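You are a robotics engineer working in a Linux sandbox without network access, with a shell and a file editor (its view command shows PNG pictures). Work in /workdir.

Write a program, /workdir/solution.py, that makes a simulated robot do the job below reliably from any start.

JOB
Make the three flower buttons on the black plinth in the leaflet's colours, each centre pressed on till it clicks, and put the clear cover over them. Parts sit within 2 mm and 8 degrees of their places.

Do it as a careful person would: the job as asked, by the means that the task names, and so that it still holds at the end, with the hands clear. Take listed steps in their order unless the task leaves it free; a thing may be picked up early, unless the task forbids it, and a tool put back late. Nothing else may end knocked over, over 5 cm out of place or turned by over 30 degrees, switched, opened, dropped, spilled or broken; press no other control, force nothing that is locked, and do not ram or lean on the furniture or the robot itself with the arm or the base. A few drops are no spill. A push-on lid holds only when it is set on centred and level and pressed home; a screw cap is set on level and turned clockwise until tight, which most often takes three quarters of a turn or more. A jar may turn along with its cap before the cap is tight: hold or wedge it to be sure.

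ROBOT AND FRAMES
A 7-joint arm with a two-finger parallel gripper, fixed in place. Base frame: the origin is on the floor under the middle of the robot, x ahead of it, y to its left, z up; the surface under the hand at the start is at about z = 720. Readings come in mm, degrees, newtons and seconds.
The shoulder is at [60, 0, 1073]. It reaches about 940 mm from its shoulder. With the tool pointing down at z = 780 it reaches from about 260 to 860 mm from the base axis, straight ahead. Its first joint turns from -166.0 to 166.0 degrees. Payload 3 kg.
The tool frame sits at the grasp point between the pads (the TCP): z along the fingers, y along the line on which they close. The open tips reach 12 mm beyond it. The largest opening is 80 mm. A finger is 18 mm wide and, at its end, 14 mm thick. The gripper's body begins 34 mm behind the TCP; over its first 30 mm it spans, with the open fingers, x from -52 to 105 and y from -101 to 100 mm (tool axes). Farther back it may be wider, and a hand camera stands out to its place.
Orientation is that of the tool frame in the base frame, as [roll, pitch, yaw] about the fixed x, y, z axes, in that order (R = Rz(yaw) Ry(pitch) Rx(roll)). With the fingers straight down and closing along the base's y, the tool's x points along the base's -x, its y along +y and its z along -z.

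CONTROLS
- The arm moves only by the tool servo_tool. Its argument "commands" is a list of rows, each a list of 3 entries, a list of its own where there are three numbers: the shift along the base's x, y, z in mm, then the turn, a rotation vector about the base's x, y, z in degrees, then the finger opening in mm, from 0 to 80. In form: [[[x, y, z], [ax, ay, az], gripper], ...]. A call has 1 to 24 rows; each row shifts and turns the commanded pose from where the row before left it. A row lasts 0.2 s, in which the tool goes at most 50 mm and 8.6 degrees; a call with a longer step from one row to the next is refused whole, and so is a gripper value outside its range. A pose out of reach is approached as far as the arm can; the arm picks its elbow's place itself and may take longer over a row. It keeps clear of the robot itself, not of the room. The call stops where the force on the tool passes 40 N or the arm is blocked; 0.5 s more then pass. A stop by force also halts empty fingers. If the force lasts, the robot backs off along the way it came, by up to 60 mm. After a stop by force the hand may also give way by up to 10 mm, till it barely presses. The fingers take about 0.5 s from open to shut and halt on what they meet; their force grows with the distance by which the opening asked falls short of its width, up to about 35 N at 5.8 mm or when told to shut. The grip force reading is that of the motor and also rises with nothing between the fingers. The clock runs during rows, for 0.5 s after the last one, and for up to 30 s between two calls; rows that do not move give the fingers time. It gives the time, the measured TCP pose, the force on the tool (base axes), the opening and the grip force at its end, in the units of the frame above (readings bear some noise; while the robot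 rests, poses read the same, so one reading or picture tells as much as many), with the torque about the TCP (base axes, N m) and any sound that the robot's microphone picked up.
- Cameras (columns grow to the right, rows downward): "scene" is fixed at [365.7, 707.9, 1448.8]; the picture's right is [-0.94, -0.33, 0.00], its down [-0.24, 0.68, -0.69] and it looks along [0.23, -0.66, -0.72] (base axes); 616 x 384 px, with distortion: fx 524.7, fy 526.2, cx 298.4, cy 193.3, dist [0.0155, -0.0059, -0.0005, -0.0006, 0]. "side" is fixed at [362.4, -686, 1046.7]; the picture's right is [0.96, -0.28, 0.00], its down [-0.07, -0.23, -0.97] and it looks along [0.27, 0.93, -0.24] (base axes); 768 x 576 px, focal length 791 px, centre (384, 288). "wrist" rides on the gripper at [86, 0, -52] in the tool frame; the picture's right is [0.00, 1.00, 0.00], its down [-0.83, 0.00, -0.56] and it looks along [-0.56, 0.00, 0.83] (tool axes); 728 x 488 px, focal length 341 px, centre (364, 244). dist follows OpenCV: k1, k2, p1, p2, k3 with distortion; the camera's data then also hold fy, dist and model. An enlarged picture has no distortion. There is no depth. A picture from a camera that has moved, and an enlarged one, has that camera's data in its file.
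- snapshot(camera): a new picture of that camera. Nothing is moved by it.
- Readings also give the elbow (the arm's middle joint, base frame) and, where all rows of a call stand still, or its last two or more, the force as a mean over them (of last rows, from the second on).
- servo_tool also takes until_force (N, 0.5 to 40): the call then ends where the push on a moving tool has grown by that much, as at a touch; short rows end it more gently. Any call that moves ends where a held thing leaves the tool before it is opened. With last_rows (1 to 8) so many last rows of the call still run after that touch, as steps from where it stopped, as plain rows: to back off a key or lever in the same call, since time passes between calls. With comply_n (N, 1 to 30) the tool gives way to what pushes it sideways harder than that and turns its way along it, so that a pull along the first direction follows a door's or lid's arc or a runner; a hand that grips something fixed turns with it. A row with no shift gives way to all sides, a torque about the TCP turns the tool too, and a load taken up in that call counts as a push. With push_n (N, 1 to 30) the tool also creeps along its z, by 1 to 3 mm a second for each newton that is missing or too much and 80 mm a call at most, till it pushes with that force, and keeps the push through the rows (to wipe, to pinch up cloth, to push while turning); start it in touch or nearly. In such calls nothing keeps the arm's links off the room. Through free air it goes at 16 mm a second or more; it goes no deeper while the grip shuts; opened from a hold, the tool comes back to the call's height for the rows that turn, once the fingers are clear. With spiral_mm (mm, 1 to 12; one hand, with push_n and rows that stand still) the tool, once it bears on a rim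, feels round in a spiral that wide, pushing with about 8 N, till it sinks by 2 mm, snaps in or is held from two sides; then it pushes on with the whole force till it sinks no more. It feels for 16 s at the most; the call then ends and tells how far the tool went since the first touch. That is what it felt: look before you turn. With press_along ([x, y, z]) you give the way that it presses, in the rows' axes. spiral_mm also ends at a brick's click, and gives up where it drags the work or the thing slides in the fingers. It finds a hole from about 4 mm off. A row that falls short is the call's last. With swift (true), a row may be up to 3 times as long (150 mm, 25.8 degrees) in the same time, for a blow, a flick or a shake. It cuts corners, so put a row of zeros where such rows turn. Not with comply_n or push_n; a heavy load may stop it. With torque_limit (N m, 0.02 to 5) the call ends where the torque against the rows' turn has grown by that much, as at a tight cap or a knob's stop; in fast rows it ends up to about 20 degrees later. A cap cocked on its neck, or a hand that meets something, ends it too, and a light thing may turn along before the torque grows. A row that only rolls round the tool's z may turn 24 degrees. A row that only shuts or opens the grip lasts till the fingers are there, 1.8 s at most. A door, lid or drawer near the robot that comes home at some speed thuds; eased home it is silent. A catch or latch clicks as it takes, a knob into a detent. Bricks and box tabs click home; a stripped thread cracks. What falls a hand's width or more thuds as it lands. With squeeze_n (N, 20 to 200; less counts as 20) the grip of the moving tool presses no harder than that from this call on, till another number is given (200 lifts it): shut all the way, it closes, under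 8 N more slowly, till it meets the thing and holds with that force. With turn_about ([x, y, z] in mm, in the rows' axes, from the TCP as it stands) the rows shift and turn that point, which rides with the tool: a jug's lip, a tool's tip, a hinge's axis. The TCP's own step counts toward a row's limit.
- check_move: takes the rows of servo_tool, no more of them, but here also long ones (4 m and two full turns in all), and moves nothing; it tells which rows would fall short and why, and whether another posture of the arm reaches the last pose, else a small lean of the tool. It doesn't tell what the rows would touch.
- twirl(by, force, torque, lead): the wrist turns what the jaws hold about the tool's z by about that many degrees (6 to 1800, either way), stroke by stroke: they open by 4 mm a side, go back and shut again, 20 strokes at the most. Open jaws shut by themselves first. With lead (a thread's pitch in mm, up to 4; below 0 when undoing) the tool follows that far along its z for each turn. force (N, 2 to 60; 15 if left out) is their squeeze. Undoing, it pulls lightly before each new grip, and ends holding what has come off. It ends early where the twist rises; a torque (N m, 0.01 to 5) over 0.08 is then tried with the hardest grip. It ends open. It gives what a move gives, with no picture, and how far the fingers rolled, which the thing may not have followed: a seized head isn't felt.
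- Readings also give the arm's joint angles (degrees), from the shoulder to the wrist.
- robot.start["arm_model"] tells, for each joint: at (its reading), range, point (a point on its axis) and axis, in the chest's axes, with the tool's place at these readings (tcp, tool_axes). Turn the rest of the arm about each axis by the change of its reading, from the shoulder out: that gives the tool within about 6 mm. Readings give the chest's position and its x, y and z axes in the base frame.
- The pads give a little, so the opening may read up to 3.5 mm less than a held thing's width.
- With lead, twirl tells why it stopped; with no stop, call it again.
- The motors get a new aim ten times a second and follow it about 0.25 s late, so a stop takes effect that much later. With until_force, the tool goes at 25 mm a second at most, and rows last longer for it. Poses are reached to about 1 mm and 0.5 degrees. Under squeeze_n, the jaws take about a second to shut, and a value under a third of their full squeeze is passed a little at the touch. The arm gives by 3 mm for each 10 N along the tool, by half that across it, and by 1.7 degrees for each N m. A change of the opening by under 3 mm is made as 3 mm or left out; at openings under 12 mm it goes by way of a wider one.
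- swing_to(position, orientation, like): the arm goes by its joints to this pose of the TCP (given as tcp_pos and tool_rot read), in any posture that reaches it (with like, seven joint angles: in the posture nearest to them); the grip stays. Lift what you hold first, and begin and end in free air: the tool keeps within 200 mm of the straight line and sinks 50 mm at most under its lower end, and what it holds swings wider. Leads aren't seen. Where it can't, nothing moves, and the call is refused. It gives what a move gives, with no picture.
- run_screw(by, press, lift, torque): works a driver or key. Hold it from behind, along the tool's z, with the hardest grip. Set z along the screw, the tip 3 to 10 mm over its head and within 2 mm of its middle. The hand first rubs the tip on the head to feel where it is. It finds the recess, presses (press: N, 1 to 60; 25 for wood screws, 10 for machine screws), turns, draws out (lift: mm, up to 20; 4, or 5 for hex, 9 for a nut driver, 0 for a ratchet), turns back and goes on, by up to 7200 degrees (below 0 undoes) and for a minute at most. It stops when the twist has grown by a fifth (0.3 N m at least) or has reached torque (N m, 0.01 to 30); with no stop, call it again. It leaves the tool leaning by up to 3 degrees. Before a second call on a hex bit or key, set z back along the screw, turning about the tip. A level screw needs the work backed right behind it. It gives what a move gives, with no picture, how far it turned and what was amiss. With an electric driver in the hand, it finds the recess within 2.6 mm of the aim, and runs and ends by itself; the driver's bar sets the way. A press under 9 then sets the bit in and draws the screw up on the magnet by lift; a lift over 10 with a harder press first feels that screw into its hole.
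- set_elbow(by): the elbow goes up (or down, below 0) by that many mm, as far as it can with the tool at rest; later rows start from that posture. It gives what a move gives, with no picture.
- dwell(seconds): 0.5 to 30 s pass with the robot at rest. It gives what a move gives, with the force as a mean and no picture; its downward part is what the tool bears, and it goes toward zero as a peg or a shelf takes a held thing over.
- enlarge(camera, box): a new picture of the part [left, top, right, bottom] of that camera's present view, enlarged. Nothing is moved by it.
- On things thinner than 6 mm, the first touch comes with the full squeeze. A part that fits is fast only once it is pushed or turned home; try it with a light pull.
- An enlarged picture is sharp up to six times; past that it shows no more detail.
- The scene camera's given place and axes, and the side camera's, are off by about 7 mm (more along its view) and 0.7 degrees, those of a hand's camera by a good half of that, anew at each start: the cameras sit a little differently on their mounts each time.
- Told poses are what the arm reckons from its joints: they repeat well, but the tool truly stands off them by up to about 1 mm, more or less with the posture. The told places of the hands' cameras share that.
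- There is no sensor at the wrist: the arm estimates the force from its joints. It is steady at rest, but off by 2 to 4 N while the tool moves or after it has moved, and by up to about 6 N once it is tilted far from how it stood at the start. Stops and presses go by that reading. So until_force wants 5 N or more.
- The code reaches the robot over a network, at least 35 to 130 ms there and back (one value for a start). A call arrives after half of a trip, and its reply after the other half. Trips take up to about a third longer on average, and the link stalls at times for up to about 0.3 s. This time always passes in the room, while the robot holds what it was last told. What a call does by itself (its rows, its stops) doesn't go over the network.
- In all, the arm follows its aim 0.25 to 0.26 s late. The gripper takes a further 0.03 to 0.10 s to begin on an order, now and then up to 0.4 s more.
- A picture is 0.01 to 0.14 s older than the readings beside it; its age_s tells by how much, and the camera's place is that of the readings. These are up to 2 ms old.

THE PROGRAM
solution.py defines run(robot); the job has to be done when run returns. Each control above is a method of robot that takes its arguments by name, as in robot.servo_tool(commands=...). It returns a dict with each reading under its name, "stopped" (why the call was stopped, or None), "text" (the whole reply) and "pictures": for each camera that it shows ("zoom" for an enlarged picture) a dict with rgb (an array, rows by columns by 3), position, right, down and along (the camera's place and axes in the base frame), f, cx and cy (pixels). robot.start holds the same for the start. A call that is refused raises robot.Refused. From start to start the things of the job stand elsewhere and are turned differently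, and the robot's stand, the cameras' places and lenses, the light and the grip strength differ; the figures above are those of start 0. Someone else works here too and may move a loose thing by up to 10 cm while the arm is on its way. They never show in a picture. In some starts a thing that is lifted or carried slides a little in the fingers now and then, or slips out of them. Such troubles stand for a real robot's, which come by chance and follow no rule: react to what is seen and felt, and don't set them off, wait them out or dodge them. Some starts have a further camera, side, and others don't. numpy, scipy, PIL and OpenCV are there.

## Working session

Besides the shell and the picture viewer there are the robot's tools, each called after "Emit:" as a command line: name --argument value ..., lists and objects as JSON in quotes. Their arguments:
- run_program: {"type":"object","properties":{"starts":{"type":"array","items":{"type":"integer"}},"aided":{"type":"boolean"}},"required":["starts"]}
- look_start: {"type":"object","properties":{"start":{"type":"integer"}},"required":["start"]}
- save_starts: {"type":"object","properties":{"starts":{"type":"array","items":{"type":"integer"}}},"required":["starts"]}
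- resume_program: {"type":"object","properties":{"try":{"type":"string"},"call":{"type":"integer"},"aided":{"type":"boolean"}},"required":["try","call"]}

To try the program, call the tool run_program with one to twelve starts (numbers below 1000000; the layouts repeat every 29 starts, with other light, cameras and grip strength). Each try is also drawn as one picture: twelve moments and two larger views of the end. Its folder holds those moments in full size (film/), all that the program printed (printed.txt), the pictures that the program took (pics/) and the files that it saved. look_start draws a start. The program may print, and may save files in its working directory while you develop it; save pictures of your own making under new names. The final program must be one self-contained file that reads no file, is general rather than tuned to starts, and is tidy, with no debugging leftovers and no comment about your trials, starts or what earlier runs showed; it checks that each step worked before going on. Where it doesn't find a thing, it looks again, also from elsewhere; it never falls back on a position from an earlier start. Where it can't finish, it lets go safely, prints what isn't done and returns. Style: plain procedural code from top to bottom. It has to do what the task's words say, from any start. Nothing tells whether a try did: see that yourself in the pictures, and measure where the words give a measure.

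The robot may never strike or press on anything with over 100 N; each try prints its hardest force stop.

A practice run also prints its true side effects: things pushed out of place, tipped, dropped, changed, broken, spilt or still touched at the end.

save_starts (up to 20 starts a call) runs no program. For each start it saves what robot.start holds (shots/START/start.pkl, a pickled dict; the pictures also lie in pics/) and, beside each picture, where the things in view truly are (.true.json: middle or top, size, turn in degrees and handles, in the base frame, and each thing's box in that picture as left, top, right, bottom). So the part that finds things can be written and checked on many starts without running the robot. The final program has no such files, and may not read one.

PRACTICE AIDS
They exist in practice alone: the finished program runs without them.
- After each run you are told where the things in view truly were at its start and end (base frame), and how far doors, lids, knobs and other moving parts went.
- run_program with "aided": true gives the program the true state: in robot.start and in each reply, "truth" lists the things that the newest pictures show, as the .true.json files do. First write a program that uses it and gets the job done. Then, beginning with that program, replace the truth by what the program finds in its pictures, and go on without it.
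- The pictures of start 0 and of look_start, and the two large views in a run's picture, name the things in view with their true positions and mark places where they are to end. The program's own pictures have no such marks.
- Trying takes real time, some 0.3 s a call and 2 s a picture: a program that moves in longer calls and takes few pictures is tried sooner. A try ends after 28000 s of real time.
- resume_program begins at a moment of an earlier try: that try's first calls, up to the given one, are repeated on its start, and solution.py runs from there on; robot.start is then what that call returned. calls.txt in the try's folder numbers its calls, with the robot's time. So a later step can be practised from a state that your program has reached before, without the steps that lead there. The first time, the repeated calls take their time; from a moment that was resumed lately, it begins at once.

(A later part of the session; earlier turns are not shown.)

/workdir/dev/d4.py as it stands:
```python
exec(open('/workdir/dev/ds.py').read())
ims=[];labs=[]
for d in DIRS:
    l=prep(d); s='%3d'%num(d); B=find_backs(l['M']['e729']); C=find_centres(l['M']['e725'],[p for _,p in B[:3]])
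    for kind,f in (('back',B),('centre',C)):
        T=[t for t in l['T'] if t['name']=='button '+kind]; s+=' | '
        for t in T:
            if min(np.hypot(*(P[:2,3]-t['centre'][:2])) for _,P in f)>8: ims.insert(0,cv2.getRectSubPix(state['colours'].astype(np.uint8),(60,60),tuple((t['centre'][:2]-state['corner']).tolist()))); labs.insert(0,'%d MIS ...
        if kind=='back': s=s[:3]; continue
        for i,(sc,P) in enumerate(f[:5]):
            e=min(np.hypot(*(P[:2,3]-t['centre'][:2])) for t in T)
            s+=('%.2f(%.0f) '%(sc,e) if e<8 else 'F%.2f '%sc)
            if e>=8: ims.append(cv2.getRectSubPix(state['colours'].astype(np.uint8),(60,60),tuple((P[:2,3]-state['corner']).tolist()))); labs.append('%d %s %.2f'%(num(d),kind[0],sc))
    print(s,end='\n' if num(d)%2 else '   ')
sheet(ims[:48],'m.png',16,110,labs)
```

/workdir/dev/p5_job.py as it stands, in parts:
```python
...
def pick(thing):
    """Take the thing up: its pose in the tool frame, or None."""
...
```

```bash
cd /workdir/dev
ls ../runs/010_start8/ | grep -E "held|post" | head -40 | tr '\n' ' '; grep -E "see_held (back|centre)" ../runs/010_start8/printed.txt ../runs/010_start8/log.txt ../runs/010_start14/printed.txt 2>/dev/null | cut -c1-200 | head -20; ls ../runs/010_start8/pics | head -60 | tr '\n' ' '
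```

```text
fit_0042_2_see_held_back.jpg fit_0045_3_see_held_back.jpg fit_0061_8_see_held_back.jpg fit_0064_9_see_held_back.jpg fit_0080_14_see_held_back.jpg fit_0083_15_see_held_back.jpg fit_0102_20_see_held_large.jpg fit_0105_21_see_held_large.jpg fit_0106_22_see_post_post.jpg fit_0125_26_see_held_large.jpg fit_0128_27_see_held_large.jpg fit_0129_28_see_post_post.jpg fit_0149_32_see_held_large.jpg fit_0152_33_see_held_large.jpg fit_0153_34_see_post_post.jpg fit_0175_38_see_held_small.jpg fit_0178_39_see_held_small.jpg fit_0179_40_see_post_post.jpg fit_0201_44_see_held_small.jpg fit_0204_45_see_held_small.jpg fit_0205_46_see_post_post.jpg fit_0225_50_see_held_small.jpg fit_0228_51_see_held_small.jpg fit_0229_52_see_post_post.jpg fit_0250_56_see_held_centre.jpg fit_0253_57_see_held_centre.jpg fit_0254_58_see_post_post.jpg fit_0290_62_see_held_centre.jpg fit_0293_63_see_held_centre.jpg fit_0294_64_see_post_post.jpg ../runs/010_start8/printed.txt:[42 62s] agree see_held back 0.95 [609.41 -58.22 775.12] yaw -5.1 tilt 1.1 | tool [-0.06 -0.03 13.18] yaw 179.7 tilt 0.9 pic 42
../runs/010_start8/printed.txt:[45 65s] agree see_held back 0.97 [723.23  67.05 778.3 ] yaw 9.4 tilt 0.3 | tool [-0.05 -0.34 13.2 ] yaw 179.7 tilt 1.0 pic 45
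../runs/010_start8/printed.txt:[61 82s] agree see_held back 0.53 [632.96 130.52 774.08] yaw 12.3 tilt 0.9 | tool [ 0.95 -0.16 14.42] yaw 179.4 tilt 1.1 pic 61
../runs/010_start8/printed.txt:[64 85s] agree see_held back 0.97 [724.95 122.07 778.48] yaw 9.2 tilt 0.8 | tool [-0.18 -0.15 13.62] yaw 179.4 tilt 0.3 pic 64
../runs/010_start8/printed.txt:[80 101s] agree see_held back 0.52 [648.47  44.22 772.86] yaw -7.3 tilt 1.0 | tool [ 0.82 -0.1  14.14] yaw -168.7 tilt 1.1 pic 80
../runs/010_start8/printed.txt:[83 104s] agree see_held back 0.98 [725.58 177.6  777.83] yaw -0.7 tilt 0.3 | tool [-0.32 -0.09 13.27] yaw -168.7 tilt 1.2 pic 83
../runs/010_start8/printed.txt:[250 292s] agree see_held centre 0.62 [ 536.82 -109.98  764.26] yaw -1.4 tilt 1.8 | tool [ 0.06 -0.1  13.54] yaw 169.9 tilt 1.8 pic 250
../runs/010_start8/printed.txt:[253 296s] agree see_held centre 0.64 [722.72  68.34 782.28] yaw 19.2 tilt 4.5 | tool [ 0.73 -0.25 13.  ] yaw 169.8 tilt 2.5 pic 253
../runs/010_start8/printed.txt:[290 332s] agree see_held centre 0.55 [853.59   9.26 764.11] yaw 2.0 tilt 3.6 | tool [ 0.8   0.33 14.69] yaw 163.8 tilt 8.6 pic 290
../runs/010_start8/printed.txt:[293 335s] agree see_held centre 0.62 [724.37 121.63 781.6 ] yaw 29.2 tilt 0.5 | tool [ 0.81 -0.13 15.05] yaw 163.8 tilt 9.2 pic 293
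../runs/010_start14/printed.txt:[39 58s] agree see_held back 0.48 [580.77  15.5  773.48] yaw -7.7 tilt 0.7 | tool [ 0.7  -0.55 13.72] yaw -170.5 tilt 0.8 pic 39
../runs/010_start14/printed.txt:[42 61s] agree see_held back 0.98 [495.63 111.38 777.82] yaw 2.6 tilt 0.4 | tool [-0.21 -0.51 12.98] yaw -170.5 tilt 0.8 pic 42
../runs/010_start14/printed.txt:[63 84s] agree see_held back 0.46 [658.01 -53.86 774.41] yaw -1.1 tilt 2.0 | tool [ 0.65 -0.61 13.59] yaw 176.4 tilt 2.0 pic 63
../runs/010_start14/printed.txt:[66 88s] agree see_held back 0.99 [550.12 114.86 777.53] yaw 13.1 tilt 1.1 | tool [-0.17 -0.56 12.97] yaw 176.4 tilt 1.0 pic 66
../runs/010_start14/printed.txt:[90 114s] agree see_held back 0.56 [729.47  51.96 774.39] yaw 4.9 tilt 2.0 | tool [ 0.68 -0.8  13.72] yaw 179.3 tilt 1.9 pic 90
../runs/010_start14/printed.txt:[93 117s] agree see_held back 0.14 [603.5  115.95 776.81] yaw 12.8 tilt 1.6 | tool [ 0.25 -1.11 13.49] yaw 179.3 tilt 2.2 pic 93
000_scene.json 000_scene.png 000_side.json 000_side.png 000_wrist.json 000_wrist.png 002_wrist.json 002_wrist.png 005_wrist.json 005_wrist.png 007_wrist.json 007_wrist.png 010_wrist.json 010_wrist.png 012_wrist.json 012_wrist.png 015_wrist.json 015_wrist.png 017_zoom.json 017_zoom.png 020_zoom.json 020_zoom.png 022_zoom.json 022_zoom.png 025_zoom.json 025_zoom.png 027_zoom.json 027_zoom.png 030_zoom.json 030_zoom.png 038_zoom.json 038_zoom.png 040_zoom.json 040_zoom.png 052_zoom.json 052_zoom.png 056_zoom.json 056_zoom.png 057_zoom.json 057_zoom.png 063_zoom.json 063_zoom.png 065_zoom.json 065_zoom.png 067_zoom.json 067_zoom.png 074_zoom.json 074_zoom.png 078_zoom.json 078_zoom.png 079_zoom.json 079_zoom.png 085_zoom.json 085_zoom.png 087_zoom.json 087_zoom.png 090_zoom.json 090_zoom.png 097_zoom.json 097_zoom.png 
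```

```bash
cd /workdir && ls -la dev && cat dev/build.sh && cat dev/p1_geom.py
```

```text
total 4908
drwxr-xr-x 3 agent agent    4096 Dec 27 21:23 .
drwxr-xr-x 9 agent agent    4096 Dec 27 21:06 ..
-rw-r--r-- 1 agent agent    1980 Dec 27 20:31 aided.py
-rw-r--r-- 1 agent agent     929 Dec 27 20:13 base.py
-rwxr-xr-x 1 agent agent     321 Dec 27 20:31 build.sh
-rw-r--r-- 1 agent agent    1274 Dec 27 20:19 cal1.py
-rw-r--r-- 1 agent agent    1492 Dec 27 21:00 cal2.py
-rw-r--r-- 1 agent agent     675 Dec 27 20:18 cams.py
-rw-r--r-- 1 agent agent     631 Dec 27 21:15 d1.py
-rw-r--r-- 1 agent agent    1310 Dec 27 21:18 d2.py
-rw-r--r-- 1 agent agent    1866 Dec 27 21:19 d3.py
-rw-r--r-- 1 agent agent    1026 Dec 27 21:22 d4.py
-rw-r--r-- 1 agent agent    1317 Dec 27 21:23 d5.py
-rw-r--r-- 1 agent agent    3521 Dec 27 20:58 debug.py
-rw-r--r-- 1 agent agent    2567 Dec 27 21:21 ds.py
-rw-r--r-- 1 agent agent     305 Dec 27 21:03 f1.py
-rw-r--r-- 1 agent agent    1007 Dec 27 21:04 f2.py
-rw-r--r-- 1 agent agent    1873 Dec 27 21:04 f3.py
-rw-r--r-- 1 agent agent     413 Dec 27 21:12 f4.py
-rw-r--r-- 1 agent agent     923 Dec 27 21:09 f5.py
-rw-r--r-- 1 agent agent     499 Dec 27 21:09 f6.py
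-rw-r--r-- 1 agent agent     355 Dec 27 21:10 f7.py
-rw-r--r-- 1 agent agent     580 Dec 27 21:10 f8.py
-rw-r--r-- 1 agent agent   40448 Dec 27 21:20 feat_back.npy
-rw-r--r-- 1 agent agent   40448 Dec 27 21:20 feat_centre.npy
-rw-r--r-- 1 agent agent    4803 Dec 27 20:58 gather.py
-rw-r--r-- 1 agent agent    1127 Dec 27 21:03 h1.py
-rw-r--r-- 1 agent agent    1671 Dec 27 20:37 lf1.py
-rw-r--r-- 1 agent agent     788 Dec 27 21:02 lf2.py
-rw-r--r-- 1 agent agent  258694 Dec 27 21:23 m.png
-rw-r--r-- 1 agent agent 1188897 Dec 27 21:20 m2.png
-rw-r--r-- 1 agent agent 2658472 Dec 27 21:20 m3.png
-rw-r--r-- 1 agent agent  579833 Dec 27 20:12 m4.png
drwxr-xr-x 2 agent agent    4096 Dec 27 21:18 maps
-rw-r--r-- 1 agent agent    2141 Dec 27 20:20 meas1.py
-rw-r--r-- 1 agent agent    1101 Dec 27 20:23 meas2.py
-rw-r--r-- 1 agent agent     546 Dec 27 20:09 mont.py
-rw-r--r-- 1 agent agent    2523 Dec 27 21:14 mounts.pkl
-rw-r--r-- 1 agent agent    1712 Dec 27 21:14 o1.py
-rw-r--r-- 1 agent agent    1538 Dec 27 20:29 off.py
-rw-r--r-- 1 agent agent    4040 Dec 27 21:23 p1_geom.py
-rw-r--r-- 1 agent agent   16905 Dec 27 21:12 p2_vision.py
-rw-r--r-- 1 agent agent    9843 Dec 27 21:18 p3_motion.py
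-rw-r--r-- 1 agent agent   11423 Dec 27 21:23 p4_find.py
-rw-r--r-- 1 agent agent   10942 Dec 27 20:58 p5_job.py
-rw-r--r-- 1 agent agent     132 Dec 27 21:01 s1.py
-rw-r--r-- 1 agent agent     864 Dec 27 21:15 st1.py
-rw-r--r-- 1 agent agent     743 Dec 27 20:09 summ.py
-rw-r--r-- 1 agent agent     713 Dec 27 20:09 summ2.py
-rw-r--r-- 1 agent agent    1102 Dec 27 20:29 t1.py
-rw-r--r-- 1 agent agent     904 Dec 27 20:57 t2.py
-rw-r--r-- 1 agent agent    1760 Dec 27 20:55 t3.py
-rw-r--r-- 1 agent agent     673 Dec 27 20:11 tile.py
-rw-r--r-- 1 agent agent    1093 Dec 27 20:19 util.py
-rw-r--r-- 1 agent agent    1765 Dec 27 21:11 x_noise.py
#!/bin/bash
cd /workdir/dev
case $1 in
 aided) cat p1_*.py p2_*.py p3_*.py aided.py p5_*.py debug.py > ../solution.py;;
 debug) cat p[1-5]_*.py debug.py > ../solution.py;;
 final) cat p[1-5]_*.py > ../solution.py;;
esac
[ -n "$2" ] && cat $2 >> ../solution.py
python3 -m py_compile ../solution.py && wc -l ../solution.py
"""Make three flower buttons on the plinth as the leaflet shows and put the clear cover over them.

Lengths are in mm and angles in degrees. A pose is a 4 x 4 matrix into the base frame.
"""
from itertools import combinations

import cv2
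import numpy as np
from scipy import fft
from scipy.ndimage import distance_transform_edt, gaussian_filter1d
from scipy.optimize import least_squares
from scipy.spatial.transform import Rotation

TABLE = 720.0

# The plinth's frame: origin in the mouth of the middle hole, x along the row, the label on the -y side.
PLINTH_TOP = 27.0
SEATS = (-55.0, 0.0, 55.0)
STEP = (83.5, 24.5, 6.0)
BASE = (100.0, 40.0)
HOLE_RADIUS = 5.6

# A back's origin is the middle of its disc's upper face, a ring's its middle (a petal along x),
# a centre's the middle of its underside and the cover's the middle of its top.
DISC_RADIUS, POST_RADIUS, POST_HEIGHT, SHANK_RADIUS, BACK_FOOT = 12.0, 3.5, 11.0, 4.9, 9.0
TIPPED = 38.0
IVORY = (0.006, 0.035)
HUES = {"large": {"orange": 45.0, "pink": -25.0, "green": 160.0}, "small": {"yellow": 80.0, "red": 0.0}}
PETALS = {"large": (12.35, 8.65), "small": (8.9, 6.1)}
RING_ON_PEG = 22.5
CENTRE_PROFILE = ((7.5, 0.0), (7.5, 6.2), (7.1, 7.4), (6.1, 8.5), (4.4, 9.4), (2.3, 9.9), (0.1, 10.0))
COVER = (87.5, 28.5, 34.0)
LEAFLET_LEAN, LEAFLET_HALF = 30.0, 210

TIP = 12.0
FINGER_EDGES = (((9, 40, -5.9), (9, 48, -5.9)), ((9, 40, 9), (9, 54, 9)), ((9, 49.2, -6), (9, 49.2, 9)),
                ((9, 54.15, -6), (9, 54.15, 9)), ((-9, 40, -6), (-9, 47.5, -6)), ((9, 39.9, -6), (2.5, 39.9, -6)),
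                ((-2.5, 39.9, -6), (-9, 39.9, -6)), ((9, 55.6, -6), (9, 66.6, -22)), ((9, 48, -6), (9, 58.5, -22)))
SHOULDER = np.array([60.0, 0.0, 1073.0])

state = {}


# ---------------------------------------------------------------- geometry

def shift(x=0.0, y=0.0, z=0.0):
    pose = np.eye(4)
    pose[:3, 3] = x, y, z
    return pose


def turn(x=0.0, y=0.0, z=0.0):
    """The pose of a rotation vector."""
    pose = np.eye(4)
    pose[:3, :3] = Rotation.from_rotvec([x, y, z], degrees=True).as_matrix()
    return pose


def inverse(pose):
    return np.linalg.inv(pose)


def apply(pose, points):
    return np.asarray(points, float) @ pose[:3, :3].T + pose[:3, 3]


def nudged(pose, change):
    """The pose shifted by change[:3] and turned about its own origin by change[3:], in base axes."""
    result = turn(*change[3:]) @ pose
    result[:3, 3] = pose[:3, 3] + change[:3]
    return result


def difference(start, end):
    """The change that nudges one pose into another."""
    rotation = Rotation.from_matrix(end[:3, :3] @ start[:3, :3].T).as_rotvec(degrees=True)
    return np.r_[end[:3, 3] - start[:3, 3], rotation]


def direction(angle):
    angle = np.radians(angle)
    return np.stack([np.cos(angle), np.sin(angle), np.zeros_like(angle)], -1)


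def bearing(vector):
    return float(np.degrees(np.arctan2(vector[1], vector[0])))


def wrapped(angle, period=360.0):
    return (angle + period / 2) % period - period / 2


def unit(vectors):
    return vectors / (np.linalg.norm(vectors, axis=-1, keepdims=True) + 1e-12)


def apart(a, b):
    """The level distance between two poses."""
    return float(np.linalg.norm(a[:2, 3] - b[:2, 3]))


def tilt_of(pose):
    return float(np.degrees(np.arccos(np.clip(abs(pose[2, 2]), 0, 1))))


def lean_onto(axis):
    """The rotation vector that takes the vertical onto this axis."""
    normal = np.cross([0.0, 0.0, 1.0], axis)
    return unit(normal) * np.degrees(np.arctan2(np.linalg.norm(normal), axis[2]))


def tool_pose(place, heading, lean=(0.0, 0.0, 0.0)):
    """Fingers down with the hand camera looking toward the heading, then leant."""
    return shift(*place) @ turn(*lean) @ turn(z=heading) @ turn(y=180.0)


def tool_angles(pose):
    """Heading and lean of a tool pose, the heading counted within the wrist's range."""
    lean = lean_onto(-pose[:3, 2])
    heading = bearing(-(turn(*-lean) @ pose)[:3, 0])
    middle = bearing(pose[:3, 3]) + 45.0
    return middle + wrapped(heading - middle), lean
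```

```bash
cd /workdir && cat dev/p2_vision.py
```

```text
# ---------------------------------------------------------------- pictures

def told_pose(picture):
    pose = shift(*picture["position"])
    axes = np.column_stack([picture["right"], picture["down"], picture["along"]])
    pose[:3, :3] = Rotation.from_matrix(axes).as_matrix()
    return pose


def mount_pose(error):
    return shift(*error[:3]) @ turn(*error[3:])


def hand_view(picture):
    """A picture of the hand camera, with the camera's true pose and the fingers that stand in it."""
    told = told_pose(picture)
    return {"rgb": np.ascontiguousarray(picture["rgb"]), "told": told, "pose": told @ state["mount"],
            "f": picture["f"], "middle": np.array([picture["cx"], picture["cy"]]) - 0.5,
            "tool": told @ inverse(state["camera"]), "opening": state["opening"]}


def project(view, points):
    local = (np.asarray(points, float) - view["pose"][:3, 3]) @ view["pose"][:3, :3]
    return view["middle"] + view["f"] * local[..., :2] / np.maximum(local[..., 2:], 1.0)


def pixels_per_mm(view, point):
    return view["f"] / max((point - view["pose"][:3, 3]) @ view["pose"][:3, 2], 1.0)


def sample(image, pixels):
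    """The image at these pixels, which may have any shape."""
    flat = pixels.reshape(-1, 2).astype(np.float32)
    padded = np.resize(flat, (-(-len(flat) // 1024), 1024, 2))
    values = cv2.remap(image, padded, None, cv2.INTER_LINEAR, borderMode=cv2.BORDER_REPLICATE)
    return values.reshape(-1, *image.shape[2:])[:len(flat)].reshape(pixels.shape[:-1] + image.shape[2:])


def finger_boxes(opening):
    """Boxes (low corner, high corner) in the tool frame that the fingers fill."""
    inner = opening / 2
    one = [((-9, inner, -8), (9, inner + 14.5, 7.5)), ((-6.5, inner, 7.5), (6.5, inner + 14.5, TIP)),
           ((-10, inner + 9, -18), (10, inner + 21, -8)), ((-11, inner + 12, -34), (11, inner + 27, -18))]
    other = [((low[0], -high[1], low[2]), (high[0], -low[1], high[2])) for low, high in one]
    return np.array(one + other, float)


def in_picture(view, points):
    pixels = project(view, points)
    return (pixels > 3).all(-1) & (pixels < np.subtract(view["rgb"].shape[1::-1], 4)).all(-1)


def in_sight(view, points, margin=0.8):
    """Which points lie in the picture and are not behind a finger."""
    seen = in_picture(view, points)
    into_tool = inverse(view["tool"])
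    eye = apply(into_tool, view["pose"][:3, 3])
    rays = apply(into_tool, points) - eye + 1e-9
    for low, high in finger_boxes(view["opening"]):
        a, b = (low - margin - eye) / rays, (high + margin - eye) / rays
        enter, leave = np.minimum(a, b).max(-1), np.maximum(a, b).min(-1)
        seen &= ~((enter < leave) & (enter < 1.0))
    return seen


def tones(view, kind):
    """Log brightness and two colour shares, weighted for the edges of this kind of thing."""
    if "tones" not in view:
        rgb = cv2.GaussianBlur(view["rgb"].astype(np.float32), (0, 0), 0.8) + 10.0
        total = rgb.sum(2)
        view["tones"] = np.dstack([np.log(total), (rgb[..., 0] - rgb[..., 1]) / total,
                                   (rgb[..., 1] - rgb[..., 2]) / total])
    weights = (0.35, 4.0, 4.0) if kind in PETALS else (1.0, 1.5, 1.5)
    return view["tones"] * np.float32(weights)


def edge_field(image, blur, faint):
    """Per pixel the doubled angle of the edge's normal as a vector, near 1 long where the edge is clear."""
    smooth = cv2.GaussianBlur(image, (0, 0), blur)
    gx, gy = (cv2.Sobel(smooth, cv2.CV_32F, a, 1 - a, scale=blur / 8).reshape(*image.shape[:2], -1) for a in (1, 0))
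    xx, yy, xy = (gx * gx).sum(2), (gy * gy).sum(2), (gx * gy).sum(2)
    return np.dstack([xx - yy, 2 * xy]) / (xx + yy + faint ** 2)[..., None]


def doubled(normals):
    return np.stack([normals[..., 0] ** 2 - normals[..., 1] ** 2, 2 * normals[..., 0] * normals[..., 1]], -1)


# ---------------------------------------------------------------- outlines of the things
# Each gives, in the thing's frame and for an eye in that frame, rows of:
# a point on an edge, the edge's direction, and +1, -1 or 0 where its left is brighter, darker or either.

def circle(radius, z, count, sign=0.0, x=0.0):
    angles = np.arange(count) * 360.0 / count
    return np.c_[radius * direction(angles) + [x, 0, z], direction(angles + 90), np.full(count, sign)]


def line(start, end, spacing, sign=0.0, trim=0.0):
    start, end = np.array(start, float), np.array(end, float)
    length = np.linalg.norm(end - start)
    count = max(int(round((length - 2 * trim) / spacing)), 1)
    along = trim + (np.arange(count) + 0.5) / count * (length - 2 * trim)
    way = unit(end - start)
    return np.c_[start + along[:, None] * way, np.tile(way, (count, 1)), np.full(count, sign)]


def rectangle(half_x, half_y, z, spacing, trim=3.0):
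    corners = [(half_x, -half_y, z), (half_x, half_y, z), (-half_x, half_y, z), (-half_x, -half_y, z)]
    return np.vstack([line(corners[i], corners[(i + 1) % 4], spacing, trim=trim) for i in range(4)])


def behind_cylinder(points, eye, radius, low, high):
    """Which points an upright cylinder about the z axis hides from the eye."""
    rays = eye - points
    heights = np.linspace(low, high, 8)[:, None]
    part = (heights - points[:, 2]) / np.where(abs(rays[:, 2]) < 1e-6, 1e-6, rays[:, 2])
    crossing = points[:, :2] + part[..., None] * rays[:, :2]
    return ((part > 0) & (np.linalg.norm(crossing, axis=-1) < radius)).any(0)


def post_outline(eye, bare_from):
    side = POST_RADIUS * direction(bearing(eye) + 90.0)
    edges = [circle(2.5, POST_HEIGHT, 20, 1.0)]
    if np.hypot(*eye[:2]) > 0.4 * abs(eye[2]):
        edges += [line(s * side + [0, 0, bare_from + 0.5], s * side + [0, 0, POST_HEIGHT - 1.8], 0.8) for s in (1, -1)]
    return np.vstack(edges)


def back_outline(eye):
    if eye[2] < 0:
        rim = circle(DISC_RADIUS, -2.0, 72, -1.0)
        rim = rim[~behind_cylinder(rim[:, :3], eye, SHANK_RADIUS + 0.7, -BACK_FOOT, -2.5)]
        return np.vstack([rim, circle(SHANK_RADIUS - 0.6, -BACK_FOOT, 20)])
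    rim = circle(DISC_RADIUS, 0.0, 72, 1.0)
    rim = rim[~behind_cylinder(rim[:, :3], eye, POST_RADIUS + 0.7, 0.5, POST_HEIGHT)]
    return np.vstack([rim, post_outline(eye, 0.0)])


def ring_outline(eye, kind):
    offset, radius = PETALS[kind]
    rounding = 1.4
    petals = np.repeat(np.arange(5) * 72.0, 17)
    angles = petals + np.tile(np.linspace(-72, 72, 17), 5)
    spine = offset * direction(petals) + (radius - rounding) * direction(angles)
    along = direction(angles + 90)
    outward = unit(np.cross(along, eye - spine)) * np.sign(eye[2])
    return np.c_[spine + rounding * outward, along, np.zeros(len(spine))]


def centre_outline(eye):
    surface = np.vstack([circle(radius, z, 48)[:, :3] for radius, z in CENTRE_PROFILE])
    ahead = unit(np.array([0, 0, 5.0]) - eye)
    right = unit(np.cross(ahead, [0.3, 0.2, 1.0]))
    rays = surface - eye
    flat = 100 * np.c_[rays @ right, rays @ np.cross(ahead, right)] / (rays @ ahead)[:, None]
    order = cv2.convexHull(flat.astype(np.float32), returnPoints=False)[:, 0]
    order = np.r_[order, order[0]]
    run = np.r_[0, np.cumsum(np.linalg.norm(np.diff(flat[order], axis=0), axis=1))]
    steps = np.linspace(0, run[-1], 64, endpoint=False)
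    points = np.column_stack([np.interp(steps, run, surface[order, axis]) for axis in range(3)])
    return np.c_[points, unit(np.roll(points, -1, 0) - np.roll(points, 1, 0)), np.zeros(len(points))]


def plinth_outline(eye):
    """The step's upper edges and the holes, without what the parts already set on it hide."""
    edges = [rectangle(STEP[0], STEP[1], 0.0, 3.0)]
    edges += [circle(HOLE_RADIUS, 0.0, 36, -1.0, x) for x, stack in zip(SEATS, state["stacks"]) if not stack]
    edges = np.vstack(edges)
    for x, stack in zip(SEATS, state["stacks"]):
        for radius, top in ((13.0, 2.0), (22.0, 5.0), (16.0, 8.0), (8.5, 18.0))[:len(stack)]:
            edges = edges[~behind_cylinder(edges[:, :3] - [x, 0, 0], eye - [x, 0, 0], radius, 0.1, top)]
    return edges


def cover_outline(eye):
    half_x, half_y, height = COVER
    edges = [rectangle(half_x, half_y, 0.0, 2.5), rectangle(half_x, half_y, -height, 2.5)]
    return np.vstack(edges)


def fingers_outline(eye):
    """Edges of the fully open fingers, in the tool frame."""
    one = np.vstack([line(start, end, 0.8, trim=1.0) for start, end in FINGER_EDGES])
    return np.vstack([one, one * [1, -1, 1, 1, -1, 1, 1]])


def outline(kind, eye):
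    if kind in PETALS:
        return ring_outline(eye, kind)
    if kind == "post":
        return post_outline(eye, 6.0)
    return {"back": back_outline, "centre": centre_outline, "plinth": plinth_outline, "cover": cover_outline,
            "fingers": fingers_outline}[kind](eye)


def visible_outline(view, kind, pose):
    """Points of the thing's outline that the view shows: own frame, pixels, pixel normals and signs."""
    edges = outline(kind, apply(inverse(pose), view["pose"][:3, 3]))
    points = apply(pose, edges[:, :3])
    edges = edges[in_picture(view, points) if kind == "fingers" else in_sight(view, points)]
    pixels = project(view, apply(pose, edges[:, :3]))
    along = unit(project(view, apply(pose, edges[:, :3] + 0.1 * edges[:, 3:6])) - pixels)
    return edges[:, :3], pixels, np.c_[along[:, 1], -along[:, 0]], edges[:, 6]


# ---------------------------------------------------------------- fitting outlines to pictures

def field_of(view, kind, point, blur):
    blur = round(max(blur * pixels_per_mm(view, point), 1.0) * 2) / 2
    key = ("field", kind in PETALS, blur)
    if key not in view:
        view[key] = edge_field(tones(view, kind), blur, 0.012)
    return view[key]


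def agreement(views, kind, pose):
    """From 0 to 1: how well the pictures' edges run along the thing's outline."""
    votes = []
    for view in views:
        _, pixels, normals, _ = visible_outline(view, kind, pose)
        if len(pixels):
            votes.append((sample(field_of(view, kind, pose[:3, 3], 0.15), pixels) * doubled(normals)).sum(1))
    votes = np.concatenate(votes) if votes else np.zeros(0)
    return float(votes.sum() / max(len(votes), 20))


def best_shift(views, kind, pose, span, step=0.5):
    """The level shift within the span at which the outline meets most edges: (score, pose)."""
    offsets = np.arange(-span, span + 0.01, step)
    grid = np.stack(np.meshgrid(offsets, offsets, [0.0]), -1).reshape(-1, 3)
    total, count = np.zeros(len(grid)), 0
    for view in views:
        points, _, normals, _ = visible_outline(view, kind, pose)
        if len(points):
            pixels = project(view, apply(pose, points)[None] + grid[:, None])
            total += (sample(field_of(view, kind, pose[:3, 3], 0.7 * step), pixels) * doubled(normals)).sum((1, 2))
            count += len(points)
    best = int(np.argmax(total))
    return total[best] / max(count, 20), shift(*grid[best]) @ pose


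def find_edges(view, kind, pose, reach):
    """The picture's edges within reach of the outline: own points, found pixels, normals, px per mm, weights."""
    points, pixels, normals, signs = visible_outline(view, kind, pose)
    scale = pixels_per_mm(view, pose[:3, 3])
    if not len(points):
        return points, pixels, normals, scale, signs
    reach = max(reach * scale, 2.5)
    across = np.linspace(-1.25, 1.25, 51) * reach
    along = np.linspace(-1, 1, 5) * max(0.3 * scale, 1.0)
    spots = (pixels[:, None, None] + across[None, :, None, None] * normals[:, None, None]
             + along[None, None, :, None] * (normals[:, ::-1] * [1, -1])[:, None, None])
    spacing = across[1] - across[0]
    blur = max(1.0, 0.08 * scale, 0.08 * reach) / spacing
    slope = gaussian_filter1d(sample(tones(view, kind), spots).mean(2), blur, axis=1, order=1, mode="nearest") * blur
    strength = np.linalg.norm(slope, axis=2) * (signs[:, None] * slope[..., 0] >= 0)
    peaks = np.zeros_like(strength)
    peaks[:, 1:-1] = strength[:, 1:-1] * (strength[:, 1:-1] >= np.maximum(strength[:, :-2], strength[:, 2:]))
    index = np.clip(np.argmax(peaks * np.exp(-(across / reach) ** 2), 1), 1, len(across) - 2)
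    before, peak, after = (strength[np.arange(len(index)), index + k] for k in (-1, 0, 1))
    fine = np.clip(0.5 * (after - before) / np.maximum(2 * peak - before - after, 1e-9), -0.5, 0.5)
    weights = peak ** 2 / (peak ** 2 + 0.012 ** 2) * (index > 1)
    return points, pixels + normals * (across[index] + fine * spacing)[:, None], normals, scale, weights


def edge_misses(view, pose, edges):
    points, pixels, normals, scale, _ = edges
    return ((project(view, apply(pose, points)) - pixels) * normals).sum(1) / scale


def fit(views, kind, pose, slack, reaches=(1.5, 0.8, 0.5, 0.4), prior=None):
    """The pose at which the outline lies on the edges. The slack says how far it may be from the prior."""
    prior = pose if prior is None else prior
    slack = np.array(slack, float)
    for reach in reaches:
        edges = [find_edges(view, kind, pose, reach) for view in views]
        weights = np.concatenate([e[4] for e in edges])
        for _ in range(4):
            trials = [pose] + [nudged(pose, 0.01 * row) for row in np.eye(6)]
            misses = np.array([np.concatenate([edge_misses(v, trial, e) for v, e in zip(views, edges)]) for trial in trials])
            slopes = (misses[1:] - misses[0]) / 0.01
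            trust = weights / (1 + (misses[0] / (0.3 * reach)) ** 2) ** 2 / 0.3 ** 2
            normal = (slopes * trust) @ slopes.T + np.diag(slack ** -2)
            pull = (slopes * trust) @ misses[0] + difference(prior, pose) / slack ** 2
            pose = nudged(pose, -np.linalg.solve(normal, pull))
    return pose


def best_fit(views, kind, guesses, span, slack, step=0.5):
    """Try each guess within the span and fit the most promising ones: (agreement, pose)."""
    ranked = sorted((best_shift(views, kind, guess, span, step) for guess in guesses), key=lambda pair: -pair[0])
    poses = [fit(views, kind, pose, slack) for score, pose in ranked[:3] if score >= 0.75 * ranked[0][0]] or [guesses[0]]
    return max(((agreement(views, kind, pose), pose) for pose in poses), key=lambda pair: pair[0])


# ---------------------------------------------------------------- how the hand camera sits on its mount

def matched_rays(views):
    """Features that two views share: rows of both views' numbers and both rays in the cameras' axes."""
    sift = cv2.SIFT_create(contrastThreshold=0.012, enable_precise_upscale=True)
    found = [sift.detectAndCompute(cv2.cvtColor(view["rgb"], cv2.COLOR_RGB2GRAY), None) for view in views]
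    rays = [[(*((spot.pt - view["middle"]) / view["f"]), 1.0) for spot in spots] for view, (spots, _) in zip(views, found)]
    rows = []
    for a, b in combinations([index for index in range(len(views)) if len(rays[index]) > 1], 2):
        for best, second in cv2.BFMatcher().knnMatch(found[a][1], found[b][1], k=2):
            if best.distance < 0.8 * second.distance:
                rows.append((a, b, *rays[a][best.queryIdx], *rays[b][best.trainIdx]))
    return np.reshape(rows, (-1, 8))


def triangulate(views, matches, mount):
    """Per match: the point, by how much its two rays miss each other, and whether they cross well."""
    poses = np.array([view["told"] @ mount for view in views])
    a, b = poses[matches[:, 0].astype(int)], poses[matches[:, 1].astype(int)]
    ray_a, ray_b = (unit(np.einsum("nij,nj->ni", p[:, :3, :3], r)) for p, r in ((a, matches[:, 2:5]), (b, matches[:, 5:])))
    normal, base = np.cross(ray_a, ray_b), b[:, :3, 3] - a[:, :3, 3]
    square = (normal ** 2).sum(1) + 1e-9
    far_a, far_b = ((np.cross(base, ray) * normal).sum(1) / square for ray in (ray_b, ray_a))
    sound = (np.minimum(far_a, far_b) > 150.0) & (np.minimum(far_a, far_b) < 800.0) & (square > 0.02)
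    return a[:, :3, 3] + far_a[:, None] * ray_a, (unit(normal) * base).sum(1), sound


def solve_mount(views, matches):
    """The camera's error on its mount, and how sure it is: the turn from shared features, the shift from the fingers."""
    _, misses, sound = triangulate(views, matches, np.eye(4))
    matches = matches[sound & (abs(misses) < 15.0)]
    place, spread, error = np.zeros(3), 4.0, np.zeros(6)
    own = [{**view, "pose": np.eye(4)} for view in views]
    for span in (15.0, 2.0):
        def residuals(values):
            return np.r_[triangulate(views, matches, mount_pose(values))[1], 0.5 * (values[:3] - place) / spread, values[3:]]

        error = least_squares(residuals, error, loss="cauchy", f_scale=0.7).x
        tool = inverse(state["camera"] @ mount_pose(np.r_[place, error[3:]]))
        guesses = [shift(z=z) @ tool for z in np.arange(-1.6, 1.61, 0.08) * span]
        score, tool = best_fit(own, "fingers", guesses, span, (9, 9, 9, 0.01, 0.01, 0.01), 1.0)
        place, spread = inverse(tool @ state["camera"])[:3, 3], 0.1
    return mount_pose(np.r_[place, error[3:]]), score
```

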